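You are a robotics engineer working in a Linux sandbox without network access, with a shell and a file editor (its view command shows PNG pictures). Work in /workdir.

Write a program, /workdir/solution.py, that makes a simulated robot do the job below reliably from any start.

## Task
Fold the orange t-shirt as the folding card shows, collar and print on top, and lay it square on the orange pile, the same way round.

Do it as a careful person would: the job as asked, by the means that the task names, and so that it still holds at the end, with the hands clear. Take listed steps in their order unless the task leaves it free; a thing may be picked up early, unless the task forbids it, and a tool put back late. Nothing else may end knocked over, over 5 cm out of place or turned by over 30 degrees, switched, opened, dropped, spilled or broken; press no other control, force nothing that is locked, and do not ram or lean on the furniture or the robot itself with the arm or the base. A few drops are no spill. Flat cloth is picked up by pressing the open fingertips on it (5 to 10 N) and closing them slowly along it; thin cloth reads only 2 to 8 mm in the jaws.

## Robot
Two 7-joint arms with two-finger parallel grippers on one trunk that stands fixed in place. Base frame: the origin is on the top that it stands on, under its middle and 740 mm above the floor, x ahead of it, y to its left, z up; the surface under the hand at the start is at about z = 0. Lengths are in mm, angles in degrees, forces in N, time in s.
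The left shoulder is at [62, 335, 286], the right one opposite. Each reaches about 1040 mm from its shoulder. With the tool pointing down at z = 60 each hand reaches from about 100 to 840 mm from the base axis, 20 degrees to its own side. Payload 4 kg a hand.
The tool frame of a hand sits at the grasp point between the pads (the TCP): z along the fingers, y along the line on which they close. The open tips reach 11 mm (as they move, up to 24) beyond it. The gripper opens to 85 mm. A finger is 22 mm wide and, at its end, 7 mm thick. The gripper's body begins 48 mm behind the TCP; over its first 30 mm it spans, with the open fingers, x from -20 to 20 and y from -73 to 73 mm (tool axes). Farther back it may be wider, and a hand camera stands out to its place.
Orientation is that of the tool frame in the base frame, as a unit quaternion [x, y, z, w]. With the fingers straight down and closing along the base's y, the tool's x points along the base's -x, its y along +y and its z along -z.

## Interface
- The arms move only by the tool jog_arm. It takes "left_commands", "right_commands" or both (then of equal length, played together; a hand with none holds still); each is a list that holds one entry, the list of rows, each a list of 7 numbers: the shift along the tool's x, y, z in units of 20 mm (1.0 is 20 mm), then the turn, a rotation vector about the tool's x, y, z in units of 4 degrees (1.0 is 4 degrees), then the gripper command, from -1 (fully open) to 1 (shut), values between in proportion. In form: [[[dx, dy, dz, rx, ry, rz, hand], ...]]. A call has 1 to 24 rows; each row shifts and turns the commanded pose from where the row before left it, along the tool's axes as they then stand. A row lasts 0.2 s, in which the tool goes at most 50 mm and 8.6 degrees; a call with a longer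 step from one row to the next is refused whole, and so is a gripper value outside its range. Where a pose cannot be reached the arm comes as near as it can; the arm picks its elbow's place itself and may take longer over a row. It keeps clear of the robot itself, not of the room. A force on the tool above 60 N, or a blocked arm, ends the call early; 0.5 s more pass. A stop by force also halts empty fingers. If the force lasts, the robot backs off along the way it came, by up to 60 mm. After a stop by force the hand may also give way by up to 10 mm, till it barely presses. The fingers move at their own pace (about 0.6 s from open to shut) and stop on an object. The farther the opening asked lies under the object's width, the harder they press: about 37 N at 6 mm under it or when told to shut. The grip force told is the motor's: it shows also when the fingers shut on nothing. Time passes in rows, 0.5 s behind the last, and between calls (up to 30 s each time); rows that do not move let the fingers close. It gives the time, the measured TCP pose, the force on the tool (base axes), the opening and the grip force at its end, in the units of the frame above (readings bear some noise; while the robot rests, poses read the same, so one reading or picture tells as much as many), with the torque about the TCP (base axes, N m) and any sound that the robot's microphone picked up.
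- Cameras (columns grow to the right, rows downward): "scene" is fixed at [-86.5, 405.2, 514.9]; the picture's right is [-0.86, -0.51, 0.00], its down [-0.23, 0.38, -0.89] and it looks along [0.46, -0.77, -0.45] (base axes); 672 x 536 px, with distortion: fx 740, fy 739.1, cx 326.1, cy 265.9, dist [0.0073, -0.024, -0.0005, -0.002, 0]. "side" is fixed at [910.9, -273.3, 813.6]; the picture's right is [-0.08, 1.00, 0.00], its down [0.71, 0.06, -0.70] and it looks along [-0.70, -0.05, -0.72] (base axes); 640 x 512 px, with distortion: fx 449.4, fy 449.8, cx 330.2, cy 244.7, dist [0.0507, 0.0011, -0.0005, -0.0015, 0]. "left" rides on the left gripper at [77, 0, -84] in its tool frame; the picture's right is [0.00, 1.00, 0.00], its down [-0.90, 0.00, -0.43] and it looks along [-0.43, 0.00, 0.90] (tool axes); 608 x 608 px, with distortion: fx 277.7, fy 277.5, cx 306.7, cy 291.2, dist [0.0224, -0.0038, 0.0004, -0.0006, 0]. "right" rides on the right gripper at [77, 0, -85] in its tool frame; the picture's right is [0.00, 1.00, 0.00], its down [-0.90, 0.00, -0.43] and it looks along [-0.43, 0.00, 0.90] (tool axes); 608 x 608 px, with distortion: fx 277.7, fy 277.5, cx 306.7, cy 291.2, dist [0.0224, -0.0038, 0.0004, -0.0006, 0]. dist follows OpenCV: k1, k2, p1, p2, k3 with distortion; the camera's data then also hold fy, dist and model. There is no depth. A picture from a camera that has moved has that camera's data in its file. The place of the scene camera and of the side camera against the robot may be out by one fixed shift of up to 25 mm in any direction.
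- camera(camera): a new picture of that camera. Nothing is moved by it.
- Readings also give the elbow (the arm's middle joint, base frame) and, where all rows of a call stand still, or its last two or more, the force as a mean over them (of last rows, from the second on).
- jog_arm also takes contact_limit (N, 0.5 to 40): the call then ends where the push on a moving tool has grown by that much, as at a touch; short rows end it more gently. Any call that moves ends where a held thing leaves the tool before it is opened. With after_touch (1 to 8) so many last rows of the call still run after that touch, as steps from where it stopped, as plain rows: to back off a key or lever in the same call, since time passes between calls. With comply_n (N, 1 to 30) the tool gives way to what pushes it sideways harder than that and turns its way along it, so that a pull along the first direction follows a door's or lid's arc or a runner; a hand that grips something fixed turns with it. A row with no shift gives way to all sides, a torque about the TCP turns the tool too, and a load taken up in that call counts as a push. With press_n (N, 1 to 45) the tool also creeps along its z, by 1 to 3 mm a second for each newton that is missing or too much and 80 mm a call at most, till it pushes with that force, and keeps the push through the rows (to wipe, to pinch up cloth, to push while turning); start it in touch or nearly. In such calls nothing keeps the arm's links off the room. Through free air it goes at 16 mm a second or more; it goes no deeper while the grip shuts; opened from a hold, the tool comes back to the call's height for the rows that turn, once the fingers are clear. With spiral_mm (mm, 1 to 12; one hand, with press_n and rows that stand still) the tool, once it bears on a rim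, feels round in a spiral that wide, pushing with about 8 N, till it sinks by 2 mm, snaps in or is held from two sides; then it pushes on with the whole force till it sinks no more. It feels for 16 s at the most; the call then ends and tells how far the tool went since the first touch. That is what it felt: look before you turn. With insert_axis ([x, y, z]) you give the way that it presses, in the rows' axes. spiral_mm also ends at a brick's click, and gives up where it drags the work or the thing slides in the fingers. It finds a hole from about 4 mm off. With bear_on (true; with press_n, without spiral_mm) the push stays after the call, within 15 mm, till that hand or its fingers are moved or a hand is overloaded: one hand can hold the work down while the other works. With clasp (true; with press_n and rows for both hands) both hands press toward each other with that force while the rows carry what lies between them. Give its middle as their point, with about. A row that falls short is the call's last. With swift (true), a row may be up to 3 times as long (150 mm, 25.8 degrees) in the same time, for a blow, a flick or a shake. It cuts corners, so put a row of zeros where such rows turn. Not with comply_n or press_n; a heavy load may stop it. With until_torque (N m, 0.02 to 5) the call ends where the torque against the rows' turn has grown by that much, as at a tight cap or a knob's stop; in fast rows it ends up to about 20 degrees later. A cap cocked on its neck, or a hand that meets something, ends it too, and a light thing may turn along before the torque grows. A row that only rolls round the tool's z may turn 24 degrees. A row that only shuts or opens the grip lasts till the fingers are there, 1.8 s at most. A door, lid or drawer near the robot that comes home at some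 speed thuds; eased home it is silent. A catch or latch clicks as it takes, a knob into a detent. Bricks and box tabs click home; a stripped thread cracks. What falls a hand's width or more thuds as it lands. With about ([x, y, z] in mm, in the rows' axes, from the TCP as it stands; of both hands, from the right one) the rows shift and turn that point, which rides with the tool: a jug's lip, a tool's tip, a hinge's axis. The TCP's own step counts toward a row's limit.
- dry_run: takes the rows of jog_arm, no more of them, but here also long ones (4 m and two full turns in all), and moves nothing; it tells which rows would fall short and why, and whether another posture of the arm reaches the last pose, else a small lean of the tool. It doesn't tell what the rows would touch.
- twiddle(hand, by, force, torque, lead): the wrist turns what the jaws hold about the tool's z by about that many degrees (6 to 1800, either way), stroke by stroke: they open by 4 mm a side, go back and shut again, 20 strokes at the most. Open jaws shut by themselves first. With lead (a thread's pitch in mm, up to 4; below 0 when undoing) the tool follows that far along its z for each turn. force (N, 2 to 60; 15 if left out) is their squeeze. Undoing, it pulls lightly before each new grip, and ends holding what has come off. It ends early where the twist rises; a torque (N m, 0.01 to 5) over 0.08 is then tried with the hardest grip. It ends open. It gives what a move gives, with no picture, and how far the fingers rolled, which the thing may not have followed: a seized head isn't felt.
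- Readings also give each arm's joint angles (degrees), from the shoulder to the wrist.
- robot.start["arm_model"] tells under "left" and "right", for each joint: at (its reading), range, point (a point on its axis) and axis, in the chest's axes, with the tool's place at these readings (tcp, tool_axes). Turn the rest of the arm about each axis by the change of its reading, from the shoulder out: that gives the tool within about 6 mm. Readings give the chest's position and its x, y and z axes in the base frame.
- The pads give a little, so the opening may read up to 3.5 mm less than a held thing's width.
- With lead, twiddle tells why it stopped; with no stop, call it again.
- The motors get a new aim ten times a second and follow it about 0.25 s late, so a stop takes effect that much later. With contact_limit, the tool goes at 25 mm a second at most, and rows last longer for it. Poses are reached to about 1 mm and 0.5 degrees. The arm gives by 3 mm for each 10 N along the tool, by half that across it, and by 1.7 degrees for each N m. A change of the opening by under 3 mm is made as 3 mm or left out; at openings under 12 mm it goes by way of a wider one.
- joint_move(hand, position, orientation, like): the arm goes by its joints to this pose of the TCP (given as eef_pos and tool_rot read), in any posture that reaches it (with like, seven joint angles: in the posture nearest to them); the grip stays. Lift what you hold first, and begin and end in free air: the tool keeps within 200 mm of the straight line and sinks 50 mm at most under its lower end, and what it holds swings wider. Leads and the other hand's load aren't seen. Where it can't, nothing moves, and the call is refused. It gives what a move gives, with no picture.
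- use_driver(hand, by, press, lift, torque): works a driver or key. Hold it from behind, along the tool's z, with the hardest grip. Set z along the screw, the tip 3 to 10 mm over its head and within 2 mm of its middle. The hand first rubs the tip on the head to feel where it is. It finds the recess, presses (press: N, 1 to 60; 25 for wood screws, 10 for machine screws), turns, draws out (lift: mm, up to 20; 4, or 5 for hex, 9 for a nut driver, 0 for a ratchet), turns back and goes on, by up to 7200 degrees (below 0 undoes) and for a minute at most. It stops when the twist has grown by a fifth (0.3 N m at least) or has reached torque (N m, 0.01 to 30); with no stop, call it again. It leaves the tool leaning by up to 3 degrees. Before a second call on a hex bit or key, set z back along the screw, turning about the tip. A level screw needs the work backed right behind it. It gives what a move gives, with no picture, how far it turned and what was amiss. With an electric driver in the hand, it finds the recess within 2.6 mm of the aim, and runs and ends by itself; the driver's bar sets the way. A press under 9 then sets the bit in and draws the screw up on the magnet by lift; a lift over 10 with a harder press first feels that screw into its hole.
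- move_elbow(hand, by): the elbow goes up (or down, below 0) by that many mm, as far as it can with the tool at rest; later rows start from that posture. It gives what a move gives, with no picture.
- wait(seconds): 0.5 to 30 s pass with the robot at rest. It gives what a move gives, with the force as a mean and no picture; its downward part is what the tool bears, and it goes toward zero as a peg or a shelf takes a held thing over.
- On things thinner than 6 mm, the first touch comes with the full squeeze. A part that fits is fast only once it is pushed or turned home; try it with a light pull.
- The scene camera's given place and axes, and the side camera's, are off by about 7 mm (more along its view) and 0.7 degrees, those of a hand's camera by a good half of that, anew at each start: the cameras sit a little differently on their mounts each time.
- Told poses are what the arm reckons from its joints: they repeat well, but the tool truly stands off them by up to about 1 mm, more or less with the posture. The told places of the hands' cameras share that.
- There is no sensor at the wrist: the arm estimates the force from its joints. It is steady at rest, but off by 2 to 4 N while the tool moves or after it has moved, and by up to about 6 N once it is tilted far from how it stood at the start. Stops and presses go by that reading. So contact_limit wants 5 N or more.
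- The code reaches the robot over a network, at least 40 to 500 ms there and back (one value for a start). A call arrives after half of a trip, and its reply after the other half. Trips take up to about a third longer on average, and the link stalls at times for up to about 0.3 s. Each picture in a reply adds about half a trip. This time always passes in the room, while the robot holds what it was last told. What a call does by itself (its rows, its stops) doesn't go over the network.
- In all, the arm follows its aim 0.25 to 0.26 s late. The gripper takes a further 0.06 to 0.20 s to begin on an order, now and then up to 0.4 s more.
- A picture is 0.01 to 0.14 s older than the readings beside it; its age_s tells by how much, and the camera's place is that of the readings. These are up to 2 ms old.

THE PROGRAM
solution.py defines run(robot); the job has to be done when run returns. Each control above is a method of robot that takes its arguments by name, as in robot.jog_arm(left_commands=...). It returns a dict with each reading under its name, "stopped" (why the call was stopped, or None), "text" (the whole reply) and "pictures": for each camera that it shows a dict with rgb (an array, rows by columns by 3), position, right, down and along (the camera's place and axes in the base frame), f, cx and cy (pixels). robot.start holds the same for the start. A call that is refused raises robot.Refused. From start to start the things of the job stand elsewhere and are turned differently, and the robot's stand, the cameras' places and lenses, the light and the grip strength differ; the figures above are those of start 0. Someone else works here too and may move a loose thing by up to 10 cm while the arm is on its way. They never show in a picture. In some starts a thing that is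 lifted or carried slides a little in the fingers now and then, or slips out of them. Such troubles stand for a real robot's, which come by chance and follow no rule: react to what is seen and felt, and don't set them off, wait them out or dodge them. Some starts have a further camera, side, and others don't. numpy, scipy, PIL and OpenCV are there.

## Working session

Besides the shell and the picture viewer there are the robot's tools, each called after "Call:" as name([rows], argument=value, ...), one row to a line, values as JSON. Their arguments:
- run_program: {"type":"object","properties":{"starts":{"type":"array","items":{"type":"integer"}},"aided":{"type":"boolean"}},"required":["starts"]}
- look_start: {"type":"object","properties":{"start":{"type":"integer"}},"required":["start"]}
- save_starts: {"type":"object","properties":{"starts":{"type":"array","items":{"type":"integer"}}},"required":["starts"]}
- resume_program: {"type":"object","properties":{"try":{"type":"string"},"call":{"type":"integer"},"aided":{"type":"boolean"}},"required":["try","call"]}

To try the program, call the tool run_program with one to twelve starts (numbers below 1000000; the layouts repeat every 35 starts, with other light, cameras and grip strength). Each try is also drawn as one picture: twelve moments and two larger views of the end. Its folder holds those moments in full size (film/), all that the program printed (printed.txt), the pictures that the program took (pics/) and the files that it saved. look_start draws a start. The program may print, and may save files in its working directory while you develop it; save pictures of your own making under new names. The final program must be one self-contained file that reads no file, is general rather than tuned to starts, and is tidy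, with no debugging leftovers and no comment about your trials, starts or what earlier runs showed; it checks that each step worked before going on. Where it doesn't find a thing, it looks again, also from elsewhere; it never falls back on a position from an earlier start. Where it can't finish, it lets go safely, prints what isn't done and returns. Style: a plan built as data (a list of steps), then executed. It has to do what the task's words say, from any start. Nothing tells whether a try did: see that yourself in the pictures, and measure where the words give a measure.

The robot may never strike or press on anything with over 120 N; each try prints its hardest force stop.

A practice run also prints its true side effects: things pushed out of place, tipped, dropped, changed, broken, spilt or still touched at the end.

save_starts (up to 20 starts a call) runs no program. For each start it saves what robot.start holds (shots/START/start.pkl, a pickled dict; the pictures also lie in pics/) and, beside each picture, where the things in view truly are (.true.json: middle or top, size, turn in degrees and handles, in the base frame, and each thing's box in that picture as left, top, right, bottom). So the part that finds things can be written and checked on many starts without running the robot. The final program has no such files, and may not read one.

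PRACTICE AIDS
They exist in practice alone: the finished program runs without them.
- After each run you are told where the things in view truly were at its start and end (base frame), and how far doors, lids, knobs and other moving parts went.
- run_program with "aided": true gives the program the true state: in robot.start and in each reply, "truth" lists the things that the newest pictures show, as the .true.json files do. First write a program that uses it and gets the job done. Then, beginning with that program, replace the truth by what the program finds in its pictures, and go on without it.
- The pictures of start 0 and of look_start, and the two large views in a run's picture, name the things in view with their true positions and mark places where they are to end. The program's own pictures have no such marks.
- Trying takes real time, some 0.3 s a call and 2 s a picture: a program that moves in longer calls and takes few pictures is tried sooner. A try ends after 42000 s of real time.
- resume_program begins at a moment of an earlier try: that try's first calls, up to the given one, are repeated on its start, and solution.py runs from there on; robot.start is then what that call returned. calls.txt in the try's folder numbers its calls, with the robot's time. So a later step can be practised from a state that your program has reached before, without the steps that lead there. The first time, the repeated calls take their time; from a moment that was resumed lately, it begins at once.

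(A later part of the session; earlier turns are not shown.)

```bash
cd /workdir; cat src/e_* src/f_*
```

```text
# ---------------------------------------------------------------- strokes

T = dict(hem=42, bite=68, rolls=(5, 8), inset=25, foot=2, short=10, low=11, gap=28, sweep=45, lean0=5, lean1=-10, line=3, wider=2, sink=12, su=30)
HOVER = 115.0
PITCHES = (0, 10, -10, 20, -20, 30, -30)
CAMERA_PLACE = np.array([77.0, 0.0, -84.5])
CLEAR_SIGHT = np.array([-0.122, 0.0, 0.993])  # middle of what a hand's camera sees past the fingers


@dataclass
class Pile:
    frame: Frame
    size: np.ndarray
    top: float
    print_place: np.ndarray = None  # (u, v) of the print on top
    print_area: float = None

    def outline(self, z):
        return np.array([self.frame.at(*(self.size / 2 * corner), z) for corner in ((1, 1), (1, -1), (-1, -1), (-1, 1))])

    def balls(self):
        return np.array([[*self.frame.at(*(self.size / 2 * place), self.top / 2), 48]
                         for place in itertools.product(np.linspace(-0.8, 0.8, 5), repeat=2)])


@dataclass
class Pinch:
    """The inner finger stays on the point; the outer one starts on the table beyond the edge and closes on it."""
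    point: np.ndarray
    out: np.ndarray
    gap: float
    rolls: tuple = (2, 2)
    filled: float = 3.0

    def axes(self, flip, pitch, roll):
        return turn(np.cross(UP, self.out), roll) @ turn(self.out, pitch) @ upright(flip * self.out)

    def phases(self, flip, pitch):
        def pose(share, z):
            roll, gap = np.interp(share, [0, 1], self.rolls), np.interp(share, [0, 1], [self.gap, self.filled])
            return tips_at(self.point + self.out * gap / 2 * np.cos(np.radians(roll)) + z * UP, self.axes(flip, pitch, roll), gap)
        rows = max(4, round((self.gap - self.filled) / 9))
        closing = [pose(k / rows, 1) for k in range(rows + 1)]
        return {"down": [pose(0, z) for z in (HOVER, 70, 25, 1)], "close": closing[:-1] + [replace(closing[-1], gap=0.0)]}


def arch(start, end, count, rise):
    """Points of a pointed arch, with the share of the way: cloth led along it is never pulled taut."""
    for angle in np.linspace(0, np.pi, count + 1)[1:]:
        x, z = np.cos(angle), np.sin(angle)
        norm = (abs(x) ** 1.5 + z ** 1.5) ** (2 / 3)
        yield angle / np.pi, start + (end - start) * (1 - x / norm) / 2 + UP * rise * z / norm


def let_go(last, onward, gap, sweep):
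    """Opens, strokes the curled edge out flat with the trailing finger, and lifts off."""
    opened = Pose(last.p + onward * (gap / 2 - 2), last.R, gap)
    ahead = lambda way, dz: replace(opened, p=opened.p + way * onward + dz * UP)
    return [opened, ahead(0.5, 0), ahead(sweep / 2, 0), ahead(sweep, 0), ahead(sweep + 8, 30), ahead(sweep + 8, 70),
            ahead(sweep, HOVER - 5)]


def from_aside(stroke, before, after):
    """The stroke begun and ended farther from the other hand, which leaves the arms room to come and go."""
    for phase, k, way in (("down", 0, before), ("off", -1, after)):
        if phase in stroke.phases:
            run = stroke.phases[phase] = list(stroke.phases[phase])
            run[k] = replace(run[k], p=run[k].p + way)
    return stroke


def fold_strokes(pinch, target, rows, height):
    """Pinches an edge, leads it over to the target and lets it go there at this height."""
    strokes = []
    for flip, pitch in itertools.product((1, -1), PITCHES):
        rise = 0.425 * np.linalg.norm(target - pinch.point)
        over = [tips_at(point, pinch.axes(flip, pitch, pinch.rolls[1] * (1 - share)), 0.0)
                for share, point in arch(pinch.point + 2 * UP, target + height * UP, rows, rise)]
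        phases = {**pinch.phases(flip, pitch), "over": over, "off": let_go(over[-1], -pinch.out, 17 + pinch.filled, 40)}
        strokes.append(Stroke((pitch / 14) ** 2, phases))
    return strokes


def tilted(frame, flip, pitch, lean):
    """The tool's axes closing along the frame's u, with the wrist swung to its left (pitch) and ahead (lean)."""
    return turn(frame.v, lean) @ turn(frame.u, -pitch) @ upright(-flip * frame.u)


def lay_stroke(pile, length, v, tilt):
    """Stands a shirt that hangs by its shoulders on the pile's near end and lays it down toward the collar."""
    (flip, pitch, lean, last_lean, late), frame, hang = tilt, pile.frame, length - T["bite"]
    aside, v = np.sign(v) * frame.v, v + np.sign(v) * T["wider"] - 12 * np.sin(np.radians(pitch))
    foot, end = T["foot"] + late - length / 2, hang - T["short"] - length / 2 + 0.15 * last_lean
    low, standing = pile.top + T["low"], pile.top + hang - T["sink"] - 0.25 * max(lean, 0)
    quarter = list(arch(frame.at(2 * foot - end, v, low), frame.at(end, v, low), 14, standing - low))[7:]
    upper = [tips_at(frame.at(foot, v, standing + rise), tilted(frame, flip, pitch, lean), 0.0) for rise in (40, 15, 0)]
    lower = [tips_at(point, tilted(frame, flip, pitch, np.interp(share, [0.5, 0.93], [lean, last_lean])), 0.0)
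             for share, point in quarter]
    opened = tips_at(frame.at(end, v, low), lower[-1].R, T["gap"])
    phases = {"poise": upper[:1], "lay": upper[1:] + lower, "off": let_go(opened, frame.u, T["gap"], T["sweep"])}
    cost = (pitch / 30) ** 2 + ((lean - T["lean0"]) / 50) ** 2 + ((last_lean - T["lean1"]) / 35) ** 2 + (late / 15) ** 2
    return from_aside(Stroke(cost, phases, tilt), None, 35 * aside)


def carry_strokes(packet, length, pile, v, layings):
    """Pinches one shoulder of the folded shirt, lifts it over its fold, and comes in over the pile's collar."""
    hang, strokes = length - T["bite"], []
    foot = Frame(packet.at(-length / 2, 0), pile.frame.yaw + wrap(packet.yaw + 180 - pile.frame.yaw))
    via, goal = (Frame(pile.frame.at(u, 0), pile.frame.yaw) for u in (60, -length / 2))
    pinch, high = Pinch(foot.at(-hang, v), -foot.u, T["bite"] + 10, T["rolls"], 10.0), pile.top + hang + 30
    for laying, first in itertools.product(layings, (0, 10, -10)):
        flip, pitch, lean = laying.tilt[:3]
        rising = list(arch(pinch.point + 2 * UP, foot.at(hang, v), 14, hang))[:7] + [(0.5, foot.at(0, v, high))]
        lift = [tips_at(point, pinch.axes(flip, first, pinch.rolls[1] * (1 - 2 * share)), 0.0) for share, point in rising]
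        across = []
        for share in np.linspace(0, 1, 8)[1:-1]:
            frame, now = foot.toward(via, share).toward(via.toward(goal, share), share), first + share * (pitch - first)
            point = frame.at(0, v - 12 * np.sin(np.radians(now - first)), high - 0.25 * share * max(lean, 0))
            across.append(tips_at(point, tilted(frame, flip, now, share * lean), 0.0))
        phases = {**pinch.phases(flip, first), "lift": lift, "across": across, **laying.phases}
        strokes.append(from_aside(Stroke(laying.cost + (first / 14) ** 2, phases, laying.tilt), 35 * np.sign(v) * foot.v, 0))
    return strokes


def slide_strokes(point, frame, moved, z):
    """Presses the open fingertips on cloth and takes it from one frame to another."""
    strokes, (u, v) = [], frame.local(point)
    for closing in (0, 90, 180, 270):
        def pose(share, height):
            now = frame.toward(moved, share)
            return tips_at(now.at(u, v, height), upright(heading(now.yaw + closing)), 80.0)
        phases = {"down": [pose(0, height) for height in (z + HOVER, z + 70, z + 28, z + 5)],
                  "along": [pose(share, z + 5) for share in np.linspace(0, 1, 12)],
                  "off": [pose(1, height) for height in (z + 28, z + 70, z + HOVER)]}
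        strokes.append(Stroke(0.0 if closing % 180 else 0.7, phases))
    return strokes


def smooth_strokes(pile, u, v, way):
    """Sets the open fingertips on the shirt on the pile, and draws its top layer this far toward the collar."""
    strokes, frame = [], pile.frame
    for flip, lean in itertools.product((1, -1), range(-45, 46, 15)):
        def pose(share, height):
            return tips_at(frame.at(u + share * way, v, pile.top + height), turn(frame.v, lean) @ upright(flip * frame.v), 85.0)
        phases = {"down": [pose(0, height) for height in (HOVER + 15, 80, 40)],
                  "touch": [pose(0, 6)],
                  "along": [pose(share, 6) for share in (0, 0.33, 0.67, 1)],
                  "off": [pose(1, height) for height in (60, HOVER + 15)]}
        strokes.append(Stroke((lean / 20) ** 2, phases))
    return strokes


def look_strokes(frame, half_size, z, swings=None, pan=0.0, nearest=380.0):
    """Holds the camera over the frame's origin, high enough to see this far along and across it; then pans aside."""
    strokes, target = [], frame.at(0, 0, z)
    for swing, aside, shift in itertools.product(swings or range(0, 360, 45), (0, 70, 140), {pan, -pan}):
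        upward = heading(frame.yaw + swing)
        tall, wide = (np.abs([way @ frame.u, way @ frame.v]) @ half_size for way in (upward, np.cross(UP, upward)))
        eye = target + UP * max(nearest, 2.1 * tall, 1.15 * wide) + aside * unit(flat(np.array([150, -200, 0]) - target))
        sight = unit(target - eye)
        across = unit(np.cross(sight, upward))
        R = np.stack([np.cross(across, sight), across, sight], 1) @ turn([0, 1, 0], np.degrees(np.arcsin(-CLEAR_SIGHT[0])))
        place = eye - R @ CAMERA_PLACE
        phases = {"look": [Pose(place, R, 85.0)], "pan": [Pose(place + shift * flat(across), R, 85.0)]}
        strokes.append(Stroke((aside / 60) ** 2 + (eye[2] - z - nearest) / 100, phases))
    return strokes


def rest_strokes(arm):
    """Keeps a hand up near its own shoulder, out of the way."""
    shoulder, side = arm.points[1], np.sign(arm.points[1, 1])
    return [Stroke(0.0, {"rest": [Pose(flat(shoulder) + [170, side * 50, 350], upright(heading(closing)), 85.0)]})
            for closing in (0, 90, 180, 270)]


# ---------------------------------------------------------------- moving

class Body:
    """The robot's hands and cameras, in the base frame."""

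    def __init__(self, robot):
        self.robot = robot
        self.now = robot.start
        self.planner = Planner(robot.start)
        self.asked = {hand: self.opening(hand) for hand in HANDS}
        self.mounts = {hand: np.zeros(6) for hand in HANDS}

    def call(self, name, **arguments):
        try:
            self.now = {**self.now, "stopped": None, **getattr(self.robot, name)(**arguments)}
        except self.robot.Refused as refusal:
            raise Trouble(f"the robot refused: {refusal}") from refusal
        return self.now["stopped"]

    def pose(self, hand):
        return Pose(np.array(self.now[hand + "_eef_pos"], float),
                    Rotation.from_quat(self.now[hand + "_tool_rot"]).as_matrix(), self.asked[hand])

    def joints(self, hand):
        return np.array(self.now[hand + "_joint angles"], float)

    def opening(self, hand):
        return float(self.now[hand + "_opening"])

    def balls(self, hand, q=None):
        return self.planner.arms[hand].balls((self.joints(hand) if q is None else q)[None], self.opening(hand))[0]

    def view(self, picture, *hiding):
        own = [part for hand, arm in self.planner.arms.items() for part in (arm.column, np.c_[self.balls(hand), RADII])]
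        return View(picture, np.vstack([MAST_BALLS, *own, *hiding]))

    def snap(self, camera, *hiding):
        self.call("camera", camera=camera)
        return self.view(self.now["pictures"][camera], *hiding).remounted(self.mounts[camera])

    def row(self, a, b, gap):
        spin = np.degrees(Rotation.from_matrix(a.R.T @ b.R).as_rotvec())
        return np.r_[a.R.T @ (b.p - a.p) / 20, spin / 4, np.clip(1 - gap / 42.5, -1, 1)].tolist()

    def play(self, paths, step=48.0, **options):
        """Leads the hands through their lists of poses together. Gives the reason if that was cut short."""
        rows, last = {hand: [] for hand in paths}, {hand: self.pose(hand) for hand in paths}
        for goals in zip(*paths.values()):
            count = max(rows_needed(last[hand], goal, step) for hand, goal in zip(paths, goals))
            for (hand, goal), k in itertools.product(zip(paths, goals), range(count)):
                pose = between(last[hand], goal, 1 / (count - k))
                rows[hand].append(self.row(last[hand], pose, goal.gap))
                last[hand] = pose
        for first in range(0, max(map(len, rows.values())), 24):
            part = {hand: rows[hand][first:first + 24] for hand in paths}
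            stopped = self.call("jog_arm", **{hand + "_commands": [part[hand]] for hand in paths}, **options)
            self.asked.update({hand: (1 - part[hand][-1][6]) * 42.5 for hand in paths})
            if stopped:
                return stopped
        return None

    def perform(self, strokes, phase, **options):
        """Plays one phase of the strokes that have it."""
        return self.play({hand: stroke.phases[phase] for hand, stroke in strokes.items() if phase in stroke.phases}, **options)

    def press(self, strokes, phase, force):
        """Plays a phase with the fingertips pressing, from the height at which they stand."""
        paths = {}
        for hand, stroke in strokes.items():
            if phase in stroke.phases:
                run = stroke.phases[phase]
                paths[hand] = [pose.raised(self.pose(hand).p[2] - run[0].p[2]) for pose in run[:1] + run]
        return self.play(paths, step=25.0, press_n=force)

    def choose(self, alternatives):
        """A hand that an alternative leaves out goes to rest."""
        resting = {hand: rest_strokes(arm) for hand, arm in self.planner.arms.items()}
        return self.planner.choose([{**resting, **strokes} for strokes in alternatives],
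                                   {hand: self.joints(hand) for hand in HANDS})

    def itinerary(self, legs):
        """Postures for the legs (hand, goal) in turn, or None if one of them has no way."""
        at, stops = {hand: self.joints(hand) for hand in HANDS}, []
        for hand, goal in legs:
            other = HANDS[hand == "left"]
            way = self.planner.route(hand, at[hand], goal, self.balls(other, at[other]), self.opening(hand))
            if way is None:
                return None
            stops += [(hand, q) for q in way]
            at[hand] = goal
        return stops

    def take_up(self, strokes):
        """Brings both arms, one at a time, into the postures in which their strokes begin."""
        resting = self.choose([{}])[1]
        goals, rests = ([(hand, chosen[hand].posture) for hand in HANDS] for chosen in (strokes, resting))
        orders = (goals, goals[::-1], [rests[1], *goals], [rests[0], *goals[::-1]], rests + goals, rests[::-1] + goals[::-1])
        stops = next((stops for stops in map(self.itinerary, orders) if stops is not None), None)
        if stops is None:
            raise Trouble("the arms find no free way")
        for hand, q in stops:
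            p, R = (part[0] for part in self.planner.arms[hand].chain(q[None])[:2])
            if np.linalg.norm(p - self.pose(hand).p) < 6 and np.abs(q - self.joints(hand)).max() < 10:
                continue
            stopped = self.call("joint_move", hand=hand, position=p.tolist(),
                                orientation=Rotation.from_matrix(R).as_quat().tolist(), like=q.tolist())
            if stopped:
                raise Trouble(f"the {hand} arm was stopped on its way: {stopped}")

    def rehearse(self, strokes):
        """The hands whose strokes would fall short by the robot's own reckoning."""
        commands = {}
        for hand, stroke in strokes.items():
            if "down" in stroke.phases:
                poses = stroke.poses
                run = [self.pose(hand)] + [poses[round(k)] for k in np.linspace(0, len(poses) - 1, 24)]
                commands[hand + "_commands"] = [[self.row(a, b, b.gap) for a, b in zip(run, run[1:])]]
        if not commands:
            return []
        self.call("dry_run", **commands)
        shortfalls = re.findall(r"(left|right) hand would fall short.*?short by ([\d.]+) mm", self.now["text"])
        return [hand for hand, short in shortfalls if float(short) > 6]

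    def get_ready(self, alternatives):
        """Picks the best of the alternatives, goes to its start and gives its strokes."""
        for _ in range(6):
            strokes = self.choose(alternatives)[1]
            if strokes is None:
                break
            self.take_up(strokes)
            failed = [strokes[hand].phases for hand in self.rehearse(strokes)]
            if not failed:
                return strokes
            alternatives = [{hand: [stroke for stroke in ways if all(stroke.phases is not phases for phases in failed)]
                             for hand, ways in alternative.items()} for alternative in alternatives]
        raise Trouble("it lies out of the arms' reach")

    def withdraw(self):
        """Sets down what the hands hold, opens them and lifts them clear."""
        shut = {hand: self.pose(hand) for hand in HANDS if self.asked[hand] < 5}
        if shut:
            drop = min(pose.p[2] for pose in shut.values()) - 45
            self.play({hand: [pose.raised(-max(drop, 0))] for hand, pose in shut.items()}, contact_limit=10)
            self.play({hand: [replace(self.pose(hand), gap=40.0)] * 3 for hand in shut})
        for hand in HANDS:
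            if self.pose(hand).p[2] < 180:
                self.play({hand: [self.pose(hand).raised(190 - self.pose(hand).p[2])]})
```

```bash
cd /workdir; cat src/g_* src/h_*
```

```text
# ---------------------------------------------------------------- the job

SURVEY_SPOTS = ((380, -200), (380, 150), (450, -450), (200, -450))
SIDE_BITE, HEM_BITE = 26.0, 30.0
HOLDING = 0.8  # least opening with cloth in the jaws
MOVED = 0.08   # least contradiction between two sights of a thing that has been moved


def is_any(patch):
    return True


def is_printed(patch):
    return patch.printed


def is_plain(patch):
    return not patch.printed


def is_spread(patch):
    return not patch.printed and patch.area > 70000


class Job:
    def __init__(self, robot):
        self.body = Body(robot)
        self.planner = self.body.planner
        self.table = self.planner.table
        self.frame = None   # of the shirt: at the middle of its hem, later in the middle of the folded shirt
        self.patch = None   # the shirt as last seen
        self.length = self.width = None
        self.sides = {}     # where its edges lie along v: 1 on the left, -1 on the right

    # ------------------------------------------------------------ looking

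    def sight(self, centre, z, reach, wanted):
        """A new picture, and of the wanted things in it the one nearest to the centre."""
        view = self.body.snap("right")
        self.table.add(view)
        found = filter(wanted, view.patches(centre, z, reach, 1.25))
        return view, min(found, key=lambda patch: np.linalg.norm(patch.centre - centre), default=None)

    def look(self, frame, half_size, z, wanted, swings=None, pan=0.0):
        """Sights from above that show the wanted thing whole; looks from higher up and elsewhere if need be."""
        for attempt in range(4):
            size = np.array(half_size, float) + 45 * attempt
            strokes = self.body.get_ready([{"right": look_strokes(frame, size, z, swings if attempt < 2 else None, pan)}])
            sights = []
            for phase in ("look", "pan") if pan else ("look",):
                if phase == "pan" or self.body.opening("right") < 80:
                    self.body.perform(strokes, phase)
                sights.append(self.sight(frame.origin, z, np.linalg.norm(size) + 110, wanted))
            if all(patch and not patch.cut for _, patch in sights):
                return sights
            if sights[0][1]:
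                frame = Frame(sights[0][1].centre, frame.yaw + 45 * attempt)
        raise Trouble("it cannot be seen whole")

    def look_at_shirt(self):
        spread = [abs(self.sides[sign]) + (130 if abs(self.sides[sign]) > 130 else 45) for sign in (1, -1)]
        middle = Frame(self.frame.at(self.length / 2, (spread[0] - spread[1]) / 2), self.frame.yaw)
        self.patch = self.look(middle, (self.length / 2 + 35, np.mean(spread)), 3.0, is_plain)[0][1]

    def settle_frame(self, sides):
        """Lays the frame on the hem and on those of the shirt's sides whose place is known."""
        patch = self.patch
        frame = Frame(patch.centre, patch.squared(self.frame.yaw))
        frame = Frame(frame.at(np.median(patch.edge(frame, 0, -1, -50, 50)), 0), frame.yaw)
        for _ in range(2):
            edges = {sign: patch.edge(frame, 1, sign, 20, 220) for sign in sides}
            slope = np.mean([np.median(edge[-20:] - edge[:20]) / (4 * (len(edge) - 20)) for edge in edges.values()])
            aside = np.mean([np.median(edge) - self.sides[sign] for sign, edge in edges.items()]) - 120 * slope
            frame = Frame(frame.at(0, aside), frame.yaw + np.degrees(slope))
            frame = Frame(frame.at(np.median(patch.edge(frame, 0, -1, -70, 70)), 0), frame.yaw)
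        self.frame = frame

    def look_at_pile(self, pan=0.0):
        pile = self.planner.pile
        sights = self.look(pile.frame, pile.size / 2 + 40, pile.top - 11, is_printed, pan=pan)
        if pan:
            heights = np.arange(5.0, 160.0, 0.5)
            prints = [np.array([view.onto(patch.white.mean(0), z) for z in heights]) for view, patch in sights]
            pile.top = heights[np.linalg.norm(prints[0] - prints[1], axis=1).argmin()] + 5
        patch = sights[0][1].seen_at(sights[0][0], pile.top - 11)
        frame, *size = patch.rectangle(patch.print_heading())
        self.planner.pile = Pile(frame, np.array(size), pile.top, frame.local(patch.white.mean(0)), patch.print_area)

    def look_at_stack(self):
        """The pile with the shirt on it: its patch, its size, and how far its print lies off the pile's own."""
        pile = self.planner.pile
        view, patch = self.look(pile.frame, pile.size / 2 + 40, pile.top + 14, is_any)[0]
        rim = pile.frame.local(patch.rim)
        middle = (rim.max(0) + rim.min(0)) / 2
        if not patch.printed:
            raise Trouble("its print does not show")
        return patch, np.ptp(rim, axis=0), pile.frame.local(patch.white.mean(0)) - middle - pile.print_place

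    def shirt_is_still_there(self, strokes):
        """A last look with the hands that are about to go down on it."""
        views = (self.body.snap(hand, self.planner.pile.balls()) for hand in strokes if "down" in strokes[hand].phases)
        return all(view.contradiction(self.patch.rim) < MOVED for view in views)

    def pile_is_still_there(self):
        """A look past the shirt that hangs between the hands."""
        left, right = (self.body.pose(hand).p for hand in HANDS)
        hanging = np.array([[*(left + share * (right - left) - drop * UP), 42]
                            for share in np.linspace(-0.15, 1.15, 6) for drop in range(-10, 191, 25)])
        pile = self.planner.pile
        return all(self.body.snap(hand, hanging).contradiction(pile.outline(pile.top - 11)) < MOVED for hand in HANDS)

    # ------------------------------------------------------------ steps

    def find_things(self):
        for hand in HANDS:
            self.table.add(self.body.view(self.body.now["pictures"][hand]))
        for spot in SURVEY_SPOTS:
            middle = Frame(np.array([*spot, 0.0]), 0.0)
            self.body.get_ready([{"right": look_strokes(middle, np.array([280, 500]), 0.0)}])
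            view = self.body.snap("right")
            self.table.add(view)
            for patch in view.patches(middle.origin, 3.0, 700, 2.5):
                if patch.printed and not self.planner.pile:
                    centre = flat(view.onto(patch.white.mean(0), 60.0))
                    self.planner.pile = Pile(Frame(centre, patch.squared()), np.array([240.0, 240.0]), 60.0)
                elif is_spread(patch) and (self.patch is None or patch.area > self.patch.area):
                    self.patch = patch
            if self.planner.pile and self.patch:
                return
        raise Trouble("the shirt or its pile is nowhere to be seen")

    def measure_shirt(self):
        """Looks at the flat shirt with the hand turned three ways, which also tells how the camera sits."""
        self.body.mounts["right"] = np.zeros(6)
        for _ in range(3):
            sights = []
            for swings, pan in (((0,), 140.0), ((90, 270), 0.0), ((180,), 0.0)):
                middle = Frame(self.patch.centre, self.patch.collar_heading())
                sights += self.look(middle, (260, 290), 3.0, is_spread, swings, pan)
                self.patch = sights[-1][1]
            fix, misfit = fit_mount([view for view, _ in sights], [patch.rim for _, patch in sights], 3.0)
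            if misfit < 1.5:
                break
        else:
            raise Trouble("the pictures of the shirt do not agree")
        self.body.mounts["right"] = fix
        self.patch = sights[-1][0].remounted(fix).patches(self.patch.centre, 3.0, 450, 1.25)[0]
        self.frame = Frame(self.patch.centre, self.patch.collar_heading())
        hem = np.median(self.patch.edge(self.frame, 0, -1, -50, 50))
        left, right = (np.median(self.patch.edge(self.frame, 1, sign, hem + 20, hem + 220)) for sign in (1, -1))
        self.sides = {1: (left - right) / 2, -1: (right - left) / 2}
        self.settle_frame((1, -1))
        self.length = self.patch.edge(self.frame, 0, 1, -80, 80).max()
        self.table.find_far_edge(Frame(self.patch.centre, self.frame.yaw))

    def measure_pile(self):
        """Two sights of the pile's print tell its height."""
        self.look_at_pile(pan=130.0)

    def slide(self, moved):
        """Takes the shirt to another frame with the fingertips pressed on it."""
        point = self.patch.centre
        if abs(moved.yaw - self.frame.yaw) < 45:
            way = carried(point[None], self.frame, [moved])[0, 0] - point
            ahead = self.frame.local(self.frame.origin + way) / max(np.linalg.norm(way), 40) * [0.2 * self.length, 15]
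            point = self.frame.at(*(self.frame.local(point) + ahead))
        strokes = slide_strokes(point, self.frame, moved, 2.0)
        strokes = self.body.get_ready([{hand: strokes} for hand in HANDS])
        if not self.shirt_is_still_there(strokes):
            return
        hand = next(hand for hand in HANDS if "along" in strokes[hand].phases)
        stopped = self.body.perform(strokes, "down")
        before = self.body.pose(hand)
        stopped = stopped or self.body.press(strokes, "along", 6)
        after = self.body.pose(hand)
        spin = bearing(after.R[:, 1]) - bearing(before.R[:, 1])
        self.frame = Frame(flat(after.p) + turn(UP, spin) @ flat(self.frame.origin - before.p), wrap(self.frame.yaw + spin))
        if stopped:
            raise Trouble(f"sliding the shirt was stopped: {stopped}")
        self.finish_phase(strokes, "off")

    def better_place(self, ways, later=None, limit=6.0, spins=range(-20, 21, 10)):
        """Where to slide the shirt so that the arms can work on it well, or None if it may stay."""
        cost = self.body.choose(ways(self.frame))[0] if 0 in spins else np.inf
        if cost < limit:
            return None
        frame, centre, pile = self.frame, self.patch.centre, self.planner.pile
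        steps = np.array(list(itertools.product(range(-160, 161, 20), range(-160, 161, 20), spins)), float)
        places = [Frame(centre + du * frame.u + dv * frame.v + turn(UP, spin) @ (frame.origin - centre), frame.yaw + spin)
                  for du, dv, spin in steps]
        effort, fits = np.linalg.norm(steps * [1, 1, 3 * (0 in spins)], axis=1) / 60, True
        for share in (0.25, 0.5, 0.75, 1.0):
            rims = carried(self.patch.rim[::12], frame, [frame.toward(place, share) for place in places])
            off_pile = np.linalg.norm(np.maximum(np.abs(pile.frame.local(rims)) - pile.size / 2, 0), axis=2).min(1)
            fits &= (self.table.read(self.table.to_edge, rims).min(1) > 10) & (off_pile > 35 * share)
        effort += (np.maximum(70 - self.table.read(self.table.to_standing, rims).min(1), 0) / 25) ** 2
        if later:
            effort += 0.6 * self.planner.unease(later(frame), frame, places)
        guesses = np.where(fits, effort + self.planner.unease(ways(frame), frame, places), np.inf)
        best = (cost - 1.5, None)
        for _ in range(6):
            k = guesses.argmin()
            if np.isfinite(guesses[k]):
                total = self.body.choose(ways(places[k]))[0] + effort[k] / 2
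                best = min(best, (total, places[k]), key=lambda pair: pair[0])
                guesses[np.linalg.norm((steps - steps[k]) * [1, 1, 2], axis=1) < 29] = np.inf
        return best[1]

    def holds(self, strokes):
        return all(self.body.opening(hand) >= HOLDING for hand in strokes if "close" in strokes[hand].phases)

    def take_hold(self, strokes):
        """Whether every hand that pinches has cloth in its jaws afterwards; if not, they all let go again."""
        if not self.shirt_is_still_there(strokes):
            return False
        stopped = self.body.perform(strokes, "down") or self.body.press(strokes, "close", 7)
        if stopped or not self.holds(strokes):
            self.go_back(strokes, "down", "close")
            return False
        return True

    def go_back(self, strokes, *phases):
        """Undoes these phases, the last one first."""
        for stroke in strokes.values():
            if "close" in stroke.phases:
                stroke.phases["back"] = [pose.raised(3) for phase in phases for pose in stroke.phases[phase]][::-1]
        self.finish_phase(strokes, "back")

    def finish_phase(self, strokes, phase):
        """Plays a phase to its end although a hand loses its hold."""
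        paths = {hand: stroke.phases[phase] for hand, stroke in strokes.items() if phase in stroke.phases}
        for _ in range(3):
            if not self.body.play(paths):
                return
            done = 1 + np.argmin(sum(np.array([np.linalg.norm(pose.p - self.body.pose(hand).p) for pose in path])
                                     for hand, path in paths.items()))
            paths = {hand: path[min(done, len(path) - 1):] for hand, path in paths.items()}
        raise Trouble("the arms are held up")

    def fold(self, ways):
        strokes = self.body.get_ready(ways(self.frame))
        if self.take_hold(strokes):
            self.finish_phase(strokes, "over")
            self.finish_phase(strokes, "off")

    def side_ways(self, sign, line):
        """How the hands can fold in what lies beyond the line on one side; None if nothing does."""
        corner = np.median(self.patch.edge(self.frame, 1, sign, 10, 40)) * sign
        tip = self.patch.outermost(self.frame, [0, sign]) * [1, sign]
        grips = [(18.0, corner - SIDE_BITE)] if corner > line + 22 else []
        grips += [(tip[0] - 7, tip[1] - SIDE_BITE - 2)] if tip[1] > line + 22 and tip[0] > 150 else []

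        def ways(frame):
            strokes = [fold_strokes(Pinch(frame.at(u, sign * v), sign * frame.v, SIDE_BITE + 11),
                                    frame.at(u, sign * (2 * line + 7 - v)), 10, 10) for u, v in grips]
            return [dict(zip(hands, strokes)) for hands in (HANDS, HANDS[::-1])]
        return ways if grips else None

    def hem_ways(self, frame):
        spread, ways = self.planner.pile.size[1] / 2 - 23, {}
        for hand, sign in zip(HANDS, (1, -1)):
            pinch = Pinch(frame.at(HEM_BITE, sign * spread), -frame.u, HEM_BITE + 12, (4, 4), 7)
            strokes = fold_strokes(pinch, frame.at(self.length - HEM_BITE - T["hem"], sign * spread), 14, 18)
            ways[hand] = [from_aside(stroke, 35 * sign * frame.v, 35 * sign * frame.v) for stroke in strokes]
        return [ways]

    def fold_side(self, sign):
        line = self.planner.pile.size[1] / 2 + T["line"]
        for _ in range(5):
            self.look_at_shirt()
            self.settle_frame((-sign,))
            ways = self.side_ways(sign, line)
            if ways is None:
                self.sides[sign] = np.median(self.patch.edge(self.frame, 1, sign, 20, 220))
                return
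            place = self.better_place(ways, self.hem_ways if sign > 0 else None)
            if place:
                self.slide(place)
            else:
                self.fold(ways)
        raise Trouble("the side does not stay folded")

    def fold_hem(self):
        for _ in range(5):
            self.look_at_shirt()
            if np.ptp(self.frame.local(self.patch.rim)[:, 0]) < 0.7 * self.length:
                self.frame = Frame(self.patch.centre, self.frame.yaw)
                return
            middle = (self.sides[1] + self.sides[-1]) / 2
            self.sides = {sign: side - middle for sign, side in self.sides.items()}
            self.settle_frame((1, -1))
            place = self.better_place(self.hem_ways, limit=8.0)
            if place:
                self.slide(place)
            else:
                self.fold(self.hem_ways)
        raise Trouble("the hem does not stay folded")

    def measure_packet(self):
        self.patch = self.look(self.frame, (160, 140), 9.0, is_plain)[0][1]
        self.frame, self.length, self.width = self.patch.rectangle(self.frame.yaw)
        if np.abs(self.planner.pile.size - [self.length, self.width]).max() > 40:
            raise Trouble(f"the folded shirt measures {self.length:.0f} by {self.width:.0f} mm, unlike those on the pile")

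    def carry_ways(self):
        """How both hands can take the folded shirt from a frame to the pile, with the tilts that suit the pile's place."""
        pile, layings = self.planner.pile, {}
        places = {hand: sign * (self.width / 2 - T["inset"]) for hand, sign in zip(HANDS, (1, -1))}
        leans = [(lean, last) for lean in range(-15, 76, 15) for last in (-10, 10, 30, 45) if -72 < last - lean < 32]
        for hand, pitches, lates in zip(HANDS, ((0, 12, 24, 36, 48), (15, 0, -15, -30)), ((0, 12, 24, 36), (0,))):
            strokes = [lay_stroke(pile, self.length, places[hand], (flip, pitch, *lean, late))
                       for flip, pitch, lean, late in itertools.product((1, -1), pitches, leans, lates)]
            best = {}
            for stroke in self.planner.rate(hand, strokes, self.body.joints(hand)):
                best.setdefault((*stroke.tilt[:2], stroke.tilt[2] // 45, stroke.tilt[4]), stroke.tilt)
            layings[hand] = [stroke for stroke in strokes if stroke.tilt in list(best.values())[:12]]
            if not best:
                raise Trouble("the pile lies out of the arms' reach")
        return lambda frame: [{hand: carry_strokes(frame, self.length, pile, places[hand], layings[hand]) for hand in HANDS}]

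    def swivel(self):
        """Turns the folded shirt on the table till its collar faces the robot."""
        for _ in range(4):
            if abs(wrap(self.frame.yaw - 180)) < 25:
                return
            spins = [spin for yaw in (170, 180, 190) for spin in (yaw - self.frame.yaw) % 360 - np.array([0, 360])
                     if abs(spin) <= 180]
            place = self.better_place(self.carry_ways(), spins=spins)
            if place is None:
                raise Trouble("there is no room to turn the folded shirt")
            self.slide(place)
            self.measure_packet()
        raise Trouble("the folded shirt does not turn")

    def carry(self, strokes):
        """Whether the shirt came to hang in both hands over the pile; if not, it is laid back."""
        done = ["down", "close"]
        for phase in ("lift", "across", "poise"):
            self.finish_phase(strokes, phase)
            done.append(phase)
            if not self.holds(strokes) or phase == "poise" and not self.pile_is_still_there():
                self.go_back(strokes, *done)
                return False
        return True

    def turn_onto_pile(self):
        for _ in range(5):
            self.look_at_pile()
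            self.measure_packet()
            ways = self.carry_ways()
            place = self.better_place(ways, limit=14.0)
            if place:
                self.slide(place)
                continue
            strokes = self.body.get_ready(ways(self.frame))
            if self.take_hold(strokes) and self.carry(strokes):
                self.finish_phase(strokes, "lay")
                self.finish_phase(strokes, "off")
                return
        raise Trouble("the folded shirt cannot be brought to the pile")

    def smooth(self, u, v, way):
        """One stroke or pat on the pile; it is left out where neither hand gets at that place."""
        ways = [{hand: smooth_strokes(self.planner.pile, u, v, way)} for hand in HANDS]
        if self.body.choose(ways)[0] > 20:
            return
        strokes = self.body.get_ready(ways)
        self.finish_phase(strokes, "down")
        self.body.perform(strokes, "touch", step=10.0, contact_limit=5)
        if way:
            self.body.press(strokes, "along", 5)
        self.finish_phase(strokes, "off")

    def smooth_out(self):
        """Draws the slack out of the top layer and pats the fold down."""
        lag = -self.look_at_stack()[2][0]
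        self.smooth(T["su"], 0, np.clip(1.5 * lag, 3, 20))
        for v in (22, -22):
            self.smooth(28 - self.planner.pile.size[0] / 2, v, 0)

    def check_stack(self):
        pile = self.planner.pile
        patch, size, offset = self.look_at_stack()
        faults = {"cloth stands out beyond the pile": (size - pile.size).max() > 32,
                  "the print lies off its place": np.abs(offset).max() > 25,
                  "it lies askew": abs(patch.print_skew(pile.frame)) > 10,
                  "the print does not lie flat": patch.print_area < 0.7 * pile.print_area}
        if any(faults.values()):
            raise Trouble(", ".join(fault for fault, found in faults.items() if found))

    def attempt(self, step, arguments):
        """Does a step, and after a mishap starts it anew with the hands clear. Gives the reason if it stays undone."""
        for self.planner.doubt in (0.0, 3.0, 6.0):
            try:
                return step(self, *arguments)
            except Trouble as trouble:
                reason = str(trouble)
            try:
                self.body.withdraw()
            except Trouble as trouble:
                return f"{reason}, and {trouble}"
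        return reason


PLAN = [
    ("find the shirt and its pile", Job.find_things, ()),
    ("measure the shirt", Job.measure_shirt, ()),
    ("measure the pile", Job.measure_pile, ()),
    ("fold the right side and sleeve in", Job.fold_side, (-1,)),
    ("fold the left side and sleeve in", Job.fold_side, (1,)),
    ("fold the hem up to the collar", Job.fold_hem, ()),
    ("check the folded size", Job.measure_packet, ()),
    ("bring the collar round", Job.swivel, ()),
    ("turn the shirt over onto the pile", Job.turn_onto_pile, ()),
    ("smooth it out", Job.smooth_out, ()),
    ("check that it lies square on the pile", Job.check_stack, ()),
]


def run(robot):
    job = Job(robot)
    for number, (name, step, arguments) in enumerate(PLAN):
        reason = job.attempt(step, arguments)
        if reason:
            print(f"Could not {name}: {reason}.")
            print("Not done:", "; ".join(name for name, _, _ in PLAN[number:]))
            return
    print("The shirt lies folded on its pile.")
```

```bash
cd /workdir; cat dev/dbg.py dev/x4.py; cat runs/019_start26/log.txt | cut -c1-260; cat runs/019_start26/calls.txt | tail -20 | cut -c1-300
```

```text
import time, pickle, sys
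np.set_printoptions(suppress=True, legacy='1.25')
_LOG = open("log.txt", "w", buffering=1)
def note(*a): print(*a, file=_LOG)
_call, _choose, _contra, _withdraw, _attempt = Body.call, Body.choose, View.contradiction, Body.withdraw, Job.attempt
COUNT = [0]; TAG = ["x"]
def _logged_call(s, name, **kw):
    t0 = time.time(); who = [f for f in (sys._getframe(k).f_code.co_name for k in (2, 3, 4))]
    try: r = _call(s, name, **kw)
    except Trouble as e:
        note("REFUSED", name, e); raise
    COUNT[0] += 1; L = s.now
    if name == "camera":
        camera = kw["camera"]; p = L["pictures"][camera]; tag = "still" + who[0][:4] if any("still" in w for w in who) else TAG[0]
        parts = np.vstack([MAST_BALLS] + [part for hand, arm in s.planner.arms.items() for part in (arm.column, np.c_[s.balls(hand), RADII])])
        q = dict(p); q["rgb"] = cv2.imencode(".png", np.asarray(p["rgb"]))[1]; q["balls"] = parts; q["truth"] = L.get("truth"); q["mount"] = s.mounts["right"]; q["pile"] = s.planner.pile and (s.planner.pile.frame.origin, s.planner.pile.frame.yaw, s.planner.pile.size, s.planner.pile.top)
        q["focus"] = None; q["tool"] = (s.pose(camera).p, s.pose(camera).R) if camera in HANDS else None
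        pickle.dump(q, open(f"v{COUNT[0]:03d}_{tag}_{camera}.pkl", "wb")); note(f"[{COUNT[0]}] snap {camera} {tag}")
        s.truth = L.get("truth"); return r
    if name == "dry_run":
        note(f"[{COUNT[0]}] dry", "ok" if "every row" in L["text"] else "SHORT " + L["text"][:300].replace("\n", " / ")); return r
    hs = [kw["hand"]] if "hand" in kw else [h for h in HANDS if h + "_commands" in kw] or HANDS
    note(f"[{COUNT[0]}] {name[:3]} {'<'.join(who)} ({time.time()-t0:.0f}s) t={L['t']:.1f}", f"STOP {r}" if r else "", *[l[:200] for l in L['text'].splitlines() if 'reach' in l or 'clear' in l],
         *[f"| {h[0]} {np.round(s.pose(h).p,1)} F{np.round(L[h+'_force'],1)} o{L[h+'_opening']} g{L[h+'_finger_force']} j{np.round(s.joints(h)).astype(int)}" for h in hs],
         "dq %.0f" % np.abs(s.joints(kw["hand"]) - kw["like"]).max() if "like" in kw else "")
    return r
def _logged_choose(s, alternatives):
    t0 = time.process_time(); c, ch = _choose(s, alternatives)
    if alternatives != [{}]: note("  choose %.1f" % c, ch and [(h, "pitch %d" % np.degrees(np.arcsin(x.poses[0].R[2, 0])), x.tilt, "room %d" % s.planner.room(h, x.balls).min()) for h, x in ch.items()], "%.1fs" % (time.process_time() - t0))
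    return c, ch
def _logged_contra(s, rim):
    c = _contra(s, rim); note("  CONTRA %.3f" % c, "pile" if len(rim) == 4 else "shirt"); return c
def _logged_withdraw(s):
    note("  WITHDRAW"); return _withdraw(s)
_init = Trouble.__init__
def _logged_trouble(s, *a): note("  TROUBLE", *a); _init(s, *a)
def _logged_attempt(job, step, args):
    TAG[0] = step.__name__ + "".join(map(str, args)); note("==", TAG[0]); r = _attempt(job, step, args); tell(job, step.__name__); return r
Trouble.__init__ = _logged_trouble
Body.call, Body.choose, View.contradiction, Body.withdraw, Job.attempt = _logged_call, _logged_choose, _logged_contra, _logged_withdraw, _logged_attempt
def things(truth): return truth["things"] if isinstance(truth, dict) else truth
def tell(job, what):
    tr = getattr(job.body, "truth", None)
    if tr:
        for t in things(tr):
            if "neck" in t: note("  TRUTH", what, {k: v for k, v in t.items() if k not in ("name", "box")})
    note("  EST", what, job.frame and (job.frame.origin.round(1), round(job.frame.yaw, 1)), job.length, job.width, job.sides, job.planner.pile)
def outside(job):
    for cam in ("scene", "side"):
        if cam in job.body.robot.start["pictures"]: job.body.call("camera", camera=cam)
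def top_look(job, tag):
    TAG[0] = tag; pile = job.planner.pile; b = job.body
    st = b.get_ready([{"right": look_strokes(pile.frame, pile.size / 2 + 40, pile.top + 10)}])
    b.perform(st, "look"); b.snap("right"); tell(job, tag); outside(job)

_stack = Job.look_at_stack
def _logged_stack(job):
    patch, size, off = r = _stack(job); pile = job.planner.pile; tell(job, "laid" if TAG[0] == "smooth_out" else "end"); outside(job)
    note("  STACK", (size - pile.size).round(), off.round(), "%.1f %.2f" % (patch.print_skew(pile.frame), patch.print_area / pile.print_area)); return r
Job.look_at_stack = _logged_stack

KEY = None
VAR = {3: {}, 20: {}, 8: {}, 26: {}, 10: dict(foot=-8), 23: dict(sink=22), 0: {}, 16: dict(foot=-8), 19: dict(lean1=-10, su=55), 22: dict(sink=22, su=55), 27: dict(su=55), 33: dict(low=14, su=5)}
_run = run
def run(robot):
    k = KEY.get(tuple(map(float, robot.start["left_eef_pos"]))); T.update(VAR.get(k, {})); note(k, T)
    _run(robot)
26 {'hem': 42, 'bite': 68, 'rolls': (5, 8), 'inset': 25, 'foot': 2, 'short': 10, 'low': 11, 'gap': 28, 'sweep': 45, 'lean0': 5, 'lean1': -10, 'line': 3, 'wider': 2, 'sink': 12, 'su': 30}
== find_things
  choose 2.7 [('left', 'pitch 0', None, 'room 68'), ('right', 'pitch 7', None, 'room 256')] 0.1s
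[1] joi take_up<get_ready<find_things (4s) t=3.9  | l [231.7 385.2 350.2] F[ 1.7 -1.7  0.9] o85.3 g0.2 j[ 13 -21  19 114   7  86  94] dq 0
[2] joi take_up<get_ready<find_things (5s) t=10.6  | r [ 313.5 -200.1  494.5] F[-0.7 -0.6  1.1] o85.3 g0.1 j[ 59  -8  23  79   7 102 -34] dq 3
[3] snap right find_things
  TRUTH find_things {'centre': [333.0, -84.0, 2.0], 'corners': [[483.0, 149.0, 3.0], [128.0, 114.0, 2.0], [80.0, -215.0, 2.0], [410.0, -350.0, 3.0]], 'top_z': 9.0, 'own_corners': [[80.0, -215.0, 2.0], [128.0, 114.0, 2.0], [483.0, 149.0, 3.0], [410.0, -350.0, 3
  EST find_things None None None {} Pile(frame=Frame(origin=array([ 141.24567527, -515.92553011,    0.        ]), yaw=20.535251634371143), size=array([240., 240.]), top=60.0, print_place=None, print_area=None)
== measure_shirt
  choose 1.7 [('left', 'pitch 0', None, 'room 68'), ('right', 'pitch 7', None, 'room 235')] 0.0s
[4] joi take_up<get_ready<look (2s) t=13.8  | r [266.4 -67.  455.3] F[-1.7 -1.   0.9] o85.3 g0.1 j[ 66   1   9  79   6  97 -65] dq 6
[5] snap right measure_shirt
[6] jog play<perform<look (1s) t=15.8  | r [286.9  70.3 455.4] F[-1.2  0.1  1.9] o85.3 g0.1 j[ 68  20   6  55   5 103 -70] 
[7] snap right measure_shirt
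  choose 2.8 [('left', 'pitch 0', None, 'room 68'), ('right', 'pitch 7', None, 'room 280')] 0.0s
[8] joi take_up<get_ready<look (6s) t=23.4  | r [ 320.5 -143.   518.5] F[-0.1 -0.1  0.4] o85.3 g0.0 j[ 49   0  19  68  -6 108  49] dq 6
[9] snap right measure_shirt
  choose 2.7 [('left', 'pitch 0', None, 'room 68'), ('right', 'pitch 7', None, 'room 276')] 0.0s
[10] joi take_up<get_ready<look (5s) t=29.4  | r [388.3 -86.6 455.8] F[-1.2  0.6 -0.2] o85.3 g0.1 j[ 33  18   0  57  -5 110 137] dq 1
[11] snap right measure_shirt
  TRUTH measure_shirt {'centre': [333.0, -84.0, 2.0], 'corners': [[483.0, 149.0, 3.0], [128.0, 114.0, 2.0], [80.0, -215.0, 2.0], [410.0, -350.0, 3.0]], 'top_z': 9.0, 'own_corners': [[80.0, -215.0, 2.0], [128.0, 114.0, 2.0], [483.0, 149.0, 3.0], [410.0, -350.0,
  EST measure_shirt (array([103.1, -49.3,   0. ]), -8.3) 448.9883373930671 None {1: 165.92701051679063, -1: -165.92701051679063} Pile(frame=Frame(origin=array([ 141.24567527, -515.92553011,    0.        ]), yaw=20.535251634371143), size=array([240., 240.]), to
== measure_pile
  choose 0.3 [('left', 'pitch 0', None, 'room 68'), ('right', 'pitch 7', None, 'room 90')] 0.1s
[12] joi take_up<get_ready<look (4s) t=34.7  | r [ 239.9 -552.2  373.3] F[-1.6 -0.9  0.4] o85.3 g0.1 j[-26   0  23  95   2  91 122] dq 11
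[13] joi take_up<get_ready<look (3s) t=37.5  | r [  79.1 -538.5  335.6] F[-1.4 -0.6  0.3] o85.3 g0.0 j[-71 -13  18 112  -3  82 109] dq 2
[14] snap right measure_pile
[15] jog play<perform<look (1s) t=39.5  | r [ 126.  -661.6  335.5] F[-1.3 -0.5 -0.7] o85.3 g0.0 j[-68   5  19  97  -8  81 109] 
[16] snap right measure_pile
  TRUTH measure_pile {'centre': [333.0, -84.0, 2.0], 'corners': [[483.0, 149.0, 3.0], [128.0, 114.0, 2.0], [80.0, -215.0, 2.0], [410.0, -350.0, 3.0]], 'top_z': 9.0, 'own_corners': [[80.0, -215.0, 2.0], [128.0, 114.0, 2.0], [483.0, 149.0, 3.0], [410.0, -350.0, 
  EST measure_pile (array([103.1, -49.3,   0. ]), -8.3) 448.9883373930671 None {1: 165.92701051679063, -1: -165.92701051679063} Pile(frame=Frame(origin=array([ 155.80076184, -518.72210163,    0.        ]), yaw=20.274902041850055), size=array([219.06691613, 179
== fold_side-1
  choose 2.1 [('left', 'pitch 0', None, 'room 68'), ('right', 'pitch 7', None, 'room 250')] 0.1s
[17] joi take_up<get_ready<look (4s) t=45.1  | r [ 308.7 -471.9  382.5] F[-1.8 -0.7 -0.4] o85.3 g0.1 j[-35   1  -4  92  -1  94  34] dq 21
[18] joi take_up<get_ready<look (5s) t=51.0  | r [259.3 -71.5 454.3] F[-0.4 -0.7  0.7] o85.3 g0.1 j[ 40   1 -19  79   7  98 -66] dq 21
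[19] snap right fold_side-1
  choose 1.5 [('left', 'pitch -9', None, 'room 19'), ('right', 'pitch 0', None, 'room 18')] 0.5s
  choose 1.5 [('left', 'pitch -9', None, 'room 19'), ('right', 'pitch 0', None, 'room 18')] 0.5s
[20] joi take_up<get_ready<fold (5s) t=57.2  | r [ 392.9 -344.4  138. ] F[-0.2  1.  -0.1] o85.3 g0.1 j[-23  20 -23 121   8  41 -14] dq 2
[21] joi take_up<get_ready<fold (6s) t=64.3  | l [153.1 -72.9 226.2] F[ 1.5 -1.1  0.5] o85.3 g0.0 j[ 74  27   8  88 -14  78 -28] dq 2
  TROUBLE the robot refused: it found no way there; nothing moved
REFUSED joint_move the robot refused: it found no way there; nothing moved
  WITHDRAW
[22] jog play<withdraw<_logged_withdraw (1s) t=65.7  | r [ 392.1 -343.5  191.1] F[-0.8  0.2  0.1] o85.3 g0.1 j[-25  14 -24 116   5  51 -10] 
  choose 2.5 [('left', 'pitch 0', None, 'room 68'), ('right', 'pitch 7', None, 'room 250')] 0.1s
[23] joi take_up<get_ready<look (6s) t=72.2  | l [231.8 385.1 349.8] F[-0.7 -0.7  0.7] o85.3 g0.1 j[-49 -20 -19 113  -6  86 -58] dq 1
[24] joi take_up<get_ready<look (4s) t=77.0  | r [259.5 -71.9 455.2] F[-0.9 -0.6  1.4] o85.3 g0.0 j[-12  18 -97  78  25 103 -87] dq 4
[25] snap right fold_side-1
  choose 1.8 [('left', 'pitch -9', None, 'room 19'), ('right', 'pitch 0', None, 'room 18')] 0.5s
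  choose 3.3 [('left', 'pitch -9', None, 'room 19'), ('right', 'pitch 0', None, 'room 18')] 0.5s
[26] joi take_up<get_ready<fold (4s) t=82.4  | r [ 392.3 -344.1  138.6] F[-0.7 -1.9  1.2] o85.3 g0.1 j[-55  46 -81 120  51  62 -60] dq 3
[27] joi take_up<get_ready<fold (5s) t=87.3  | l [269.1  33.2 241.5] F[ 0.8  0.3 -0.4] o85.3 g0.0 j[ 42  22  -8  94  -6  79 -62] dq 0
  TROUBLE the robot refused: it found no way there; nothing moved
REFUSED joint_move the robot refused: it found no way there; nothing moved
  WITHDRAW
[28] jog play<withdraw<_logged_withdraw (1s) t=88.7  | r [ 392.9 -344.1  190.6] F[-1.6 -0.8  1.1] o85.3 g0.1 j[-60  42 -88 116  44  68 -55] 
  choose 4.7 [('left', 'pitch 0', None, 'room 95'), ('right', 'pitch 1', None, 'room 277')] 0.1s
[29] joi take_up<get_ready<look (10s) t=100.1  | l [232.4 384.9 349.5] F[-0.1 -2.1 -0.5] o85.3 g0.0 j[-102   38 -136  112   26   97  143] dq 6
[30] joi take_up<get_ready<look (8s) t=109.2  | r [ 341.4 -124.7  461.9] F[-1.3 -1.6  0.8] o85.3 g0.1 j[-26  26 -97  73  24 105 108] dq 0
[31] snap right fold_side-1
  choose 3.8 [('left', 'pitch -19', None, 'room 25'), ('right', 'pitch 0', None, 'room 18')] 0.4s
  choose 2.8 [('left', 'pitch -9', None, 'room 19'), ('right', 'pitch 0', None, 'room 18')] 0.4s
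[32] joi take_up<get_ready<fold (9s) t=119.7  | l [120.1 115.8 141.7] F[-0.1 -0.6  0.7] o85.3 g0.2 j[ 35  37 -19 114 -11  71  -8] dq 1
  TROUBLE the robot refused: it found no way there; nothing moved
REFUSED joint_move the robot refused: it found no way there; nothing moved
  WITHDRAW
[33] jog play<withdraw<_logged_withdraw (1s) t=121.0  | l [120.1 115.8 190.9] F[ 0.9 -2.4 -1.6] o85.3 g0.0 j[ 34  31 -20 112 -12  79  -9] 
  TRUTH fold_side {'centre': [333.0, -84.0, 2.0], 'corners': [[483.0, 149.0, 3.0], [128.0, 114.0, 2.0], [80.0, -215.0, 2.0], [410.0, -350.0, 3.0]], 'top_z': 9.0, 'own_corners': [[80.0, -215.0, 2.0], [128.0, 114.0, 2.0], [483.0, 149.0, 3.0], [410.0, -350.0, 3.0
  EST fold_side (array([102.8, -49.9,   0. ]), -8.2) 448.9883373930671 None {1: 165.92701051679063, -1: -165.92701051679063} Pile(frame=Frame(origin=array([ 155.80076184, -518.72210163,    0.        ]), yaw=20.274902041850055), size=array([219.06691613, 179.45
14 37.8 s camera
15 39.5 s jog_arm
16 39.8 s camera
17 45.1 s joint_move
18 51.0 s joint_move
19 51.3 s camera
20 57.2 s joint_move
21 64.3 s joint_move
22 65.7 s jog_arm
23 72.2 s joint_move
24 77.0 s joint_move
25 77.2 s camera
26 82.4 s joint_move
27 87.3 s joint_move
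28 88.7 s jog_arm
29 100.1 s joint_move
30 109.2 s joint_move
31 109.4 s camera
32 119.7 s joint_move
33 121.0 s jog_arm
```

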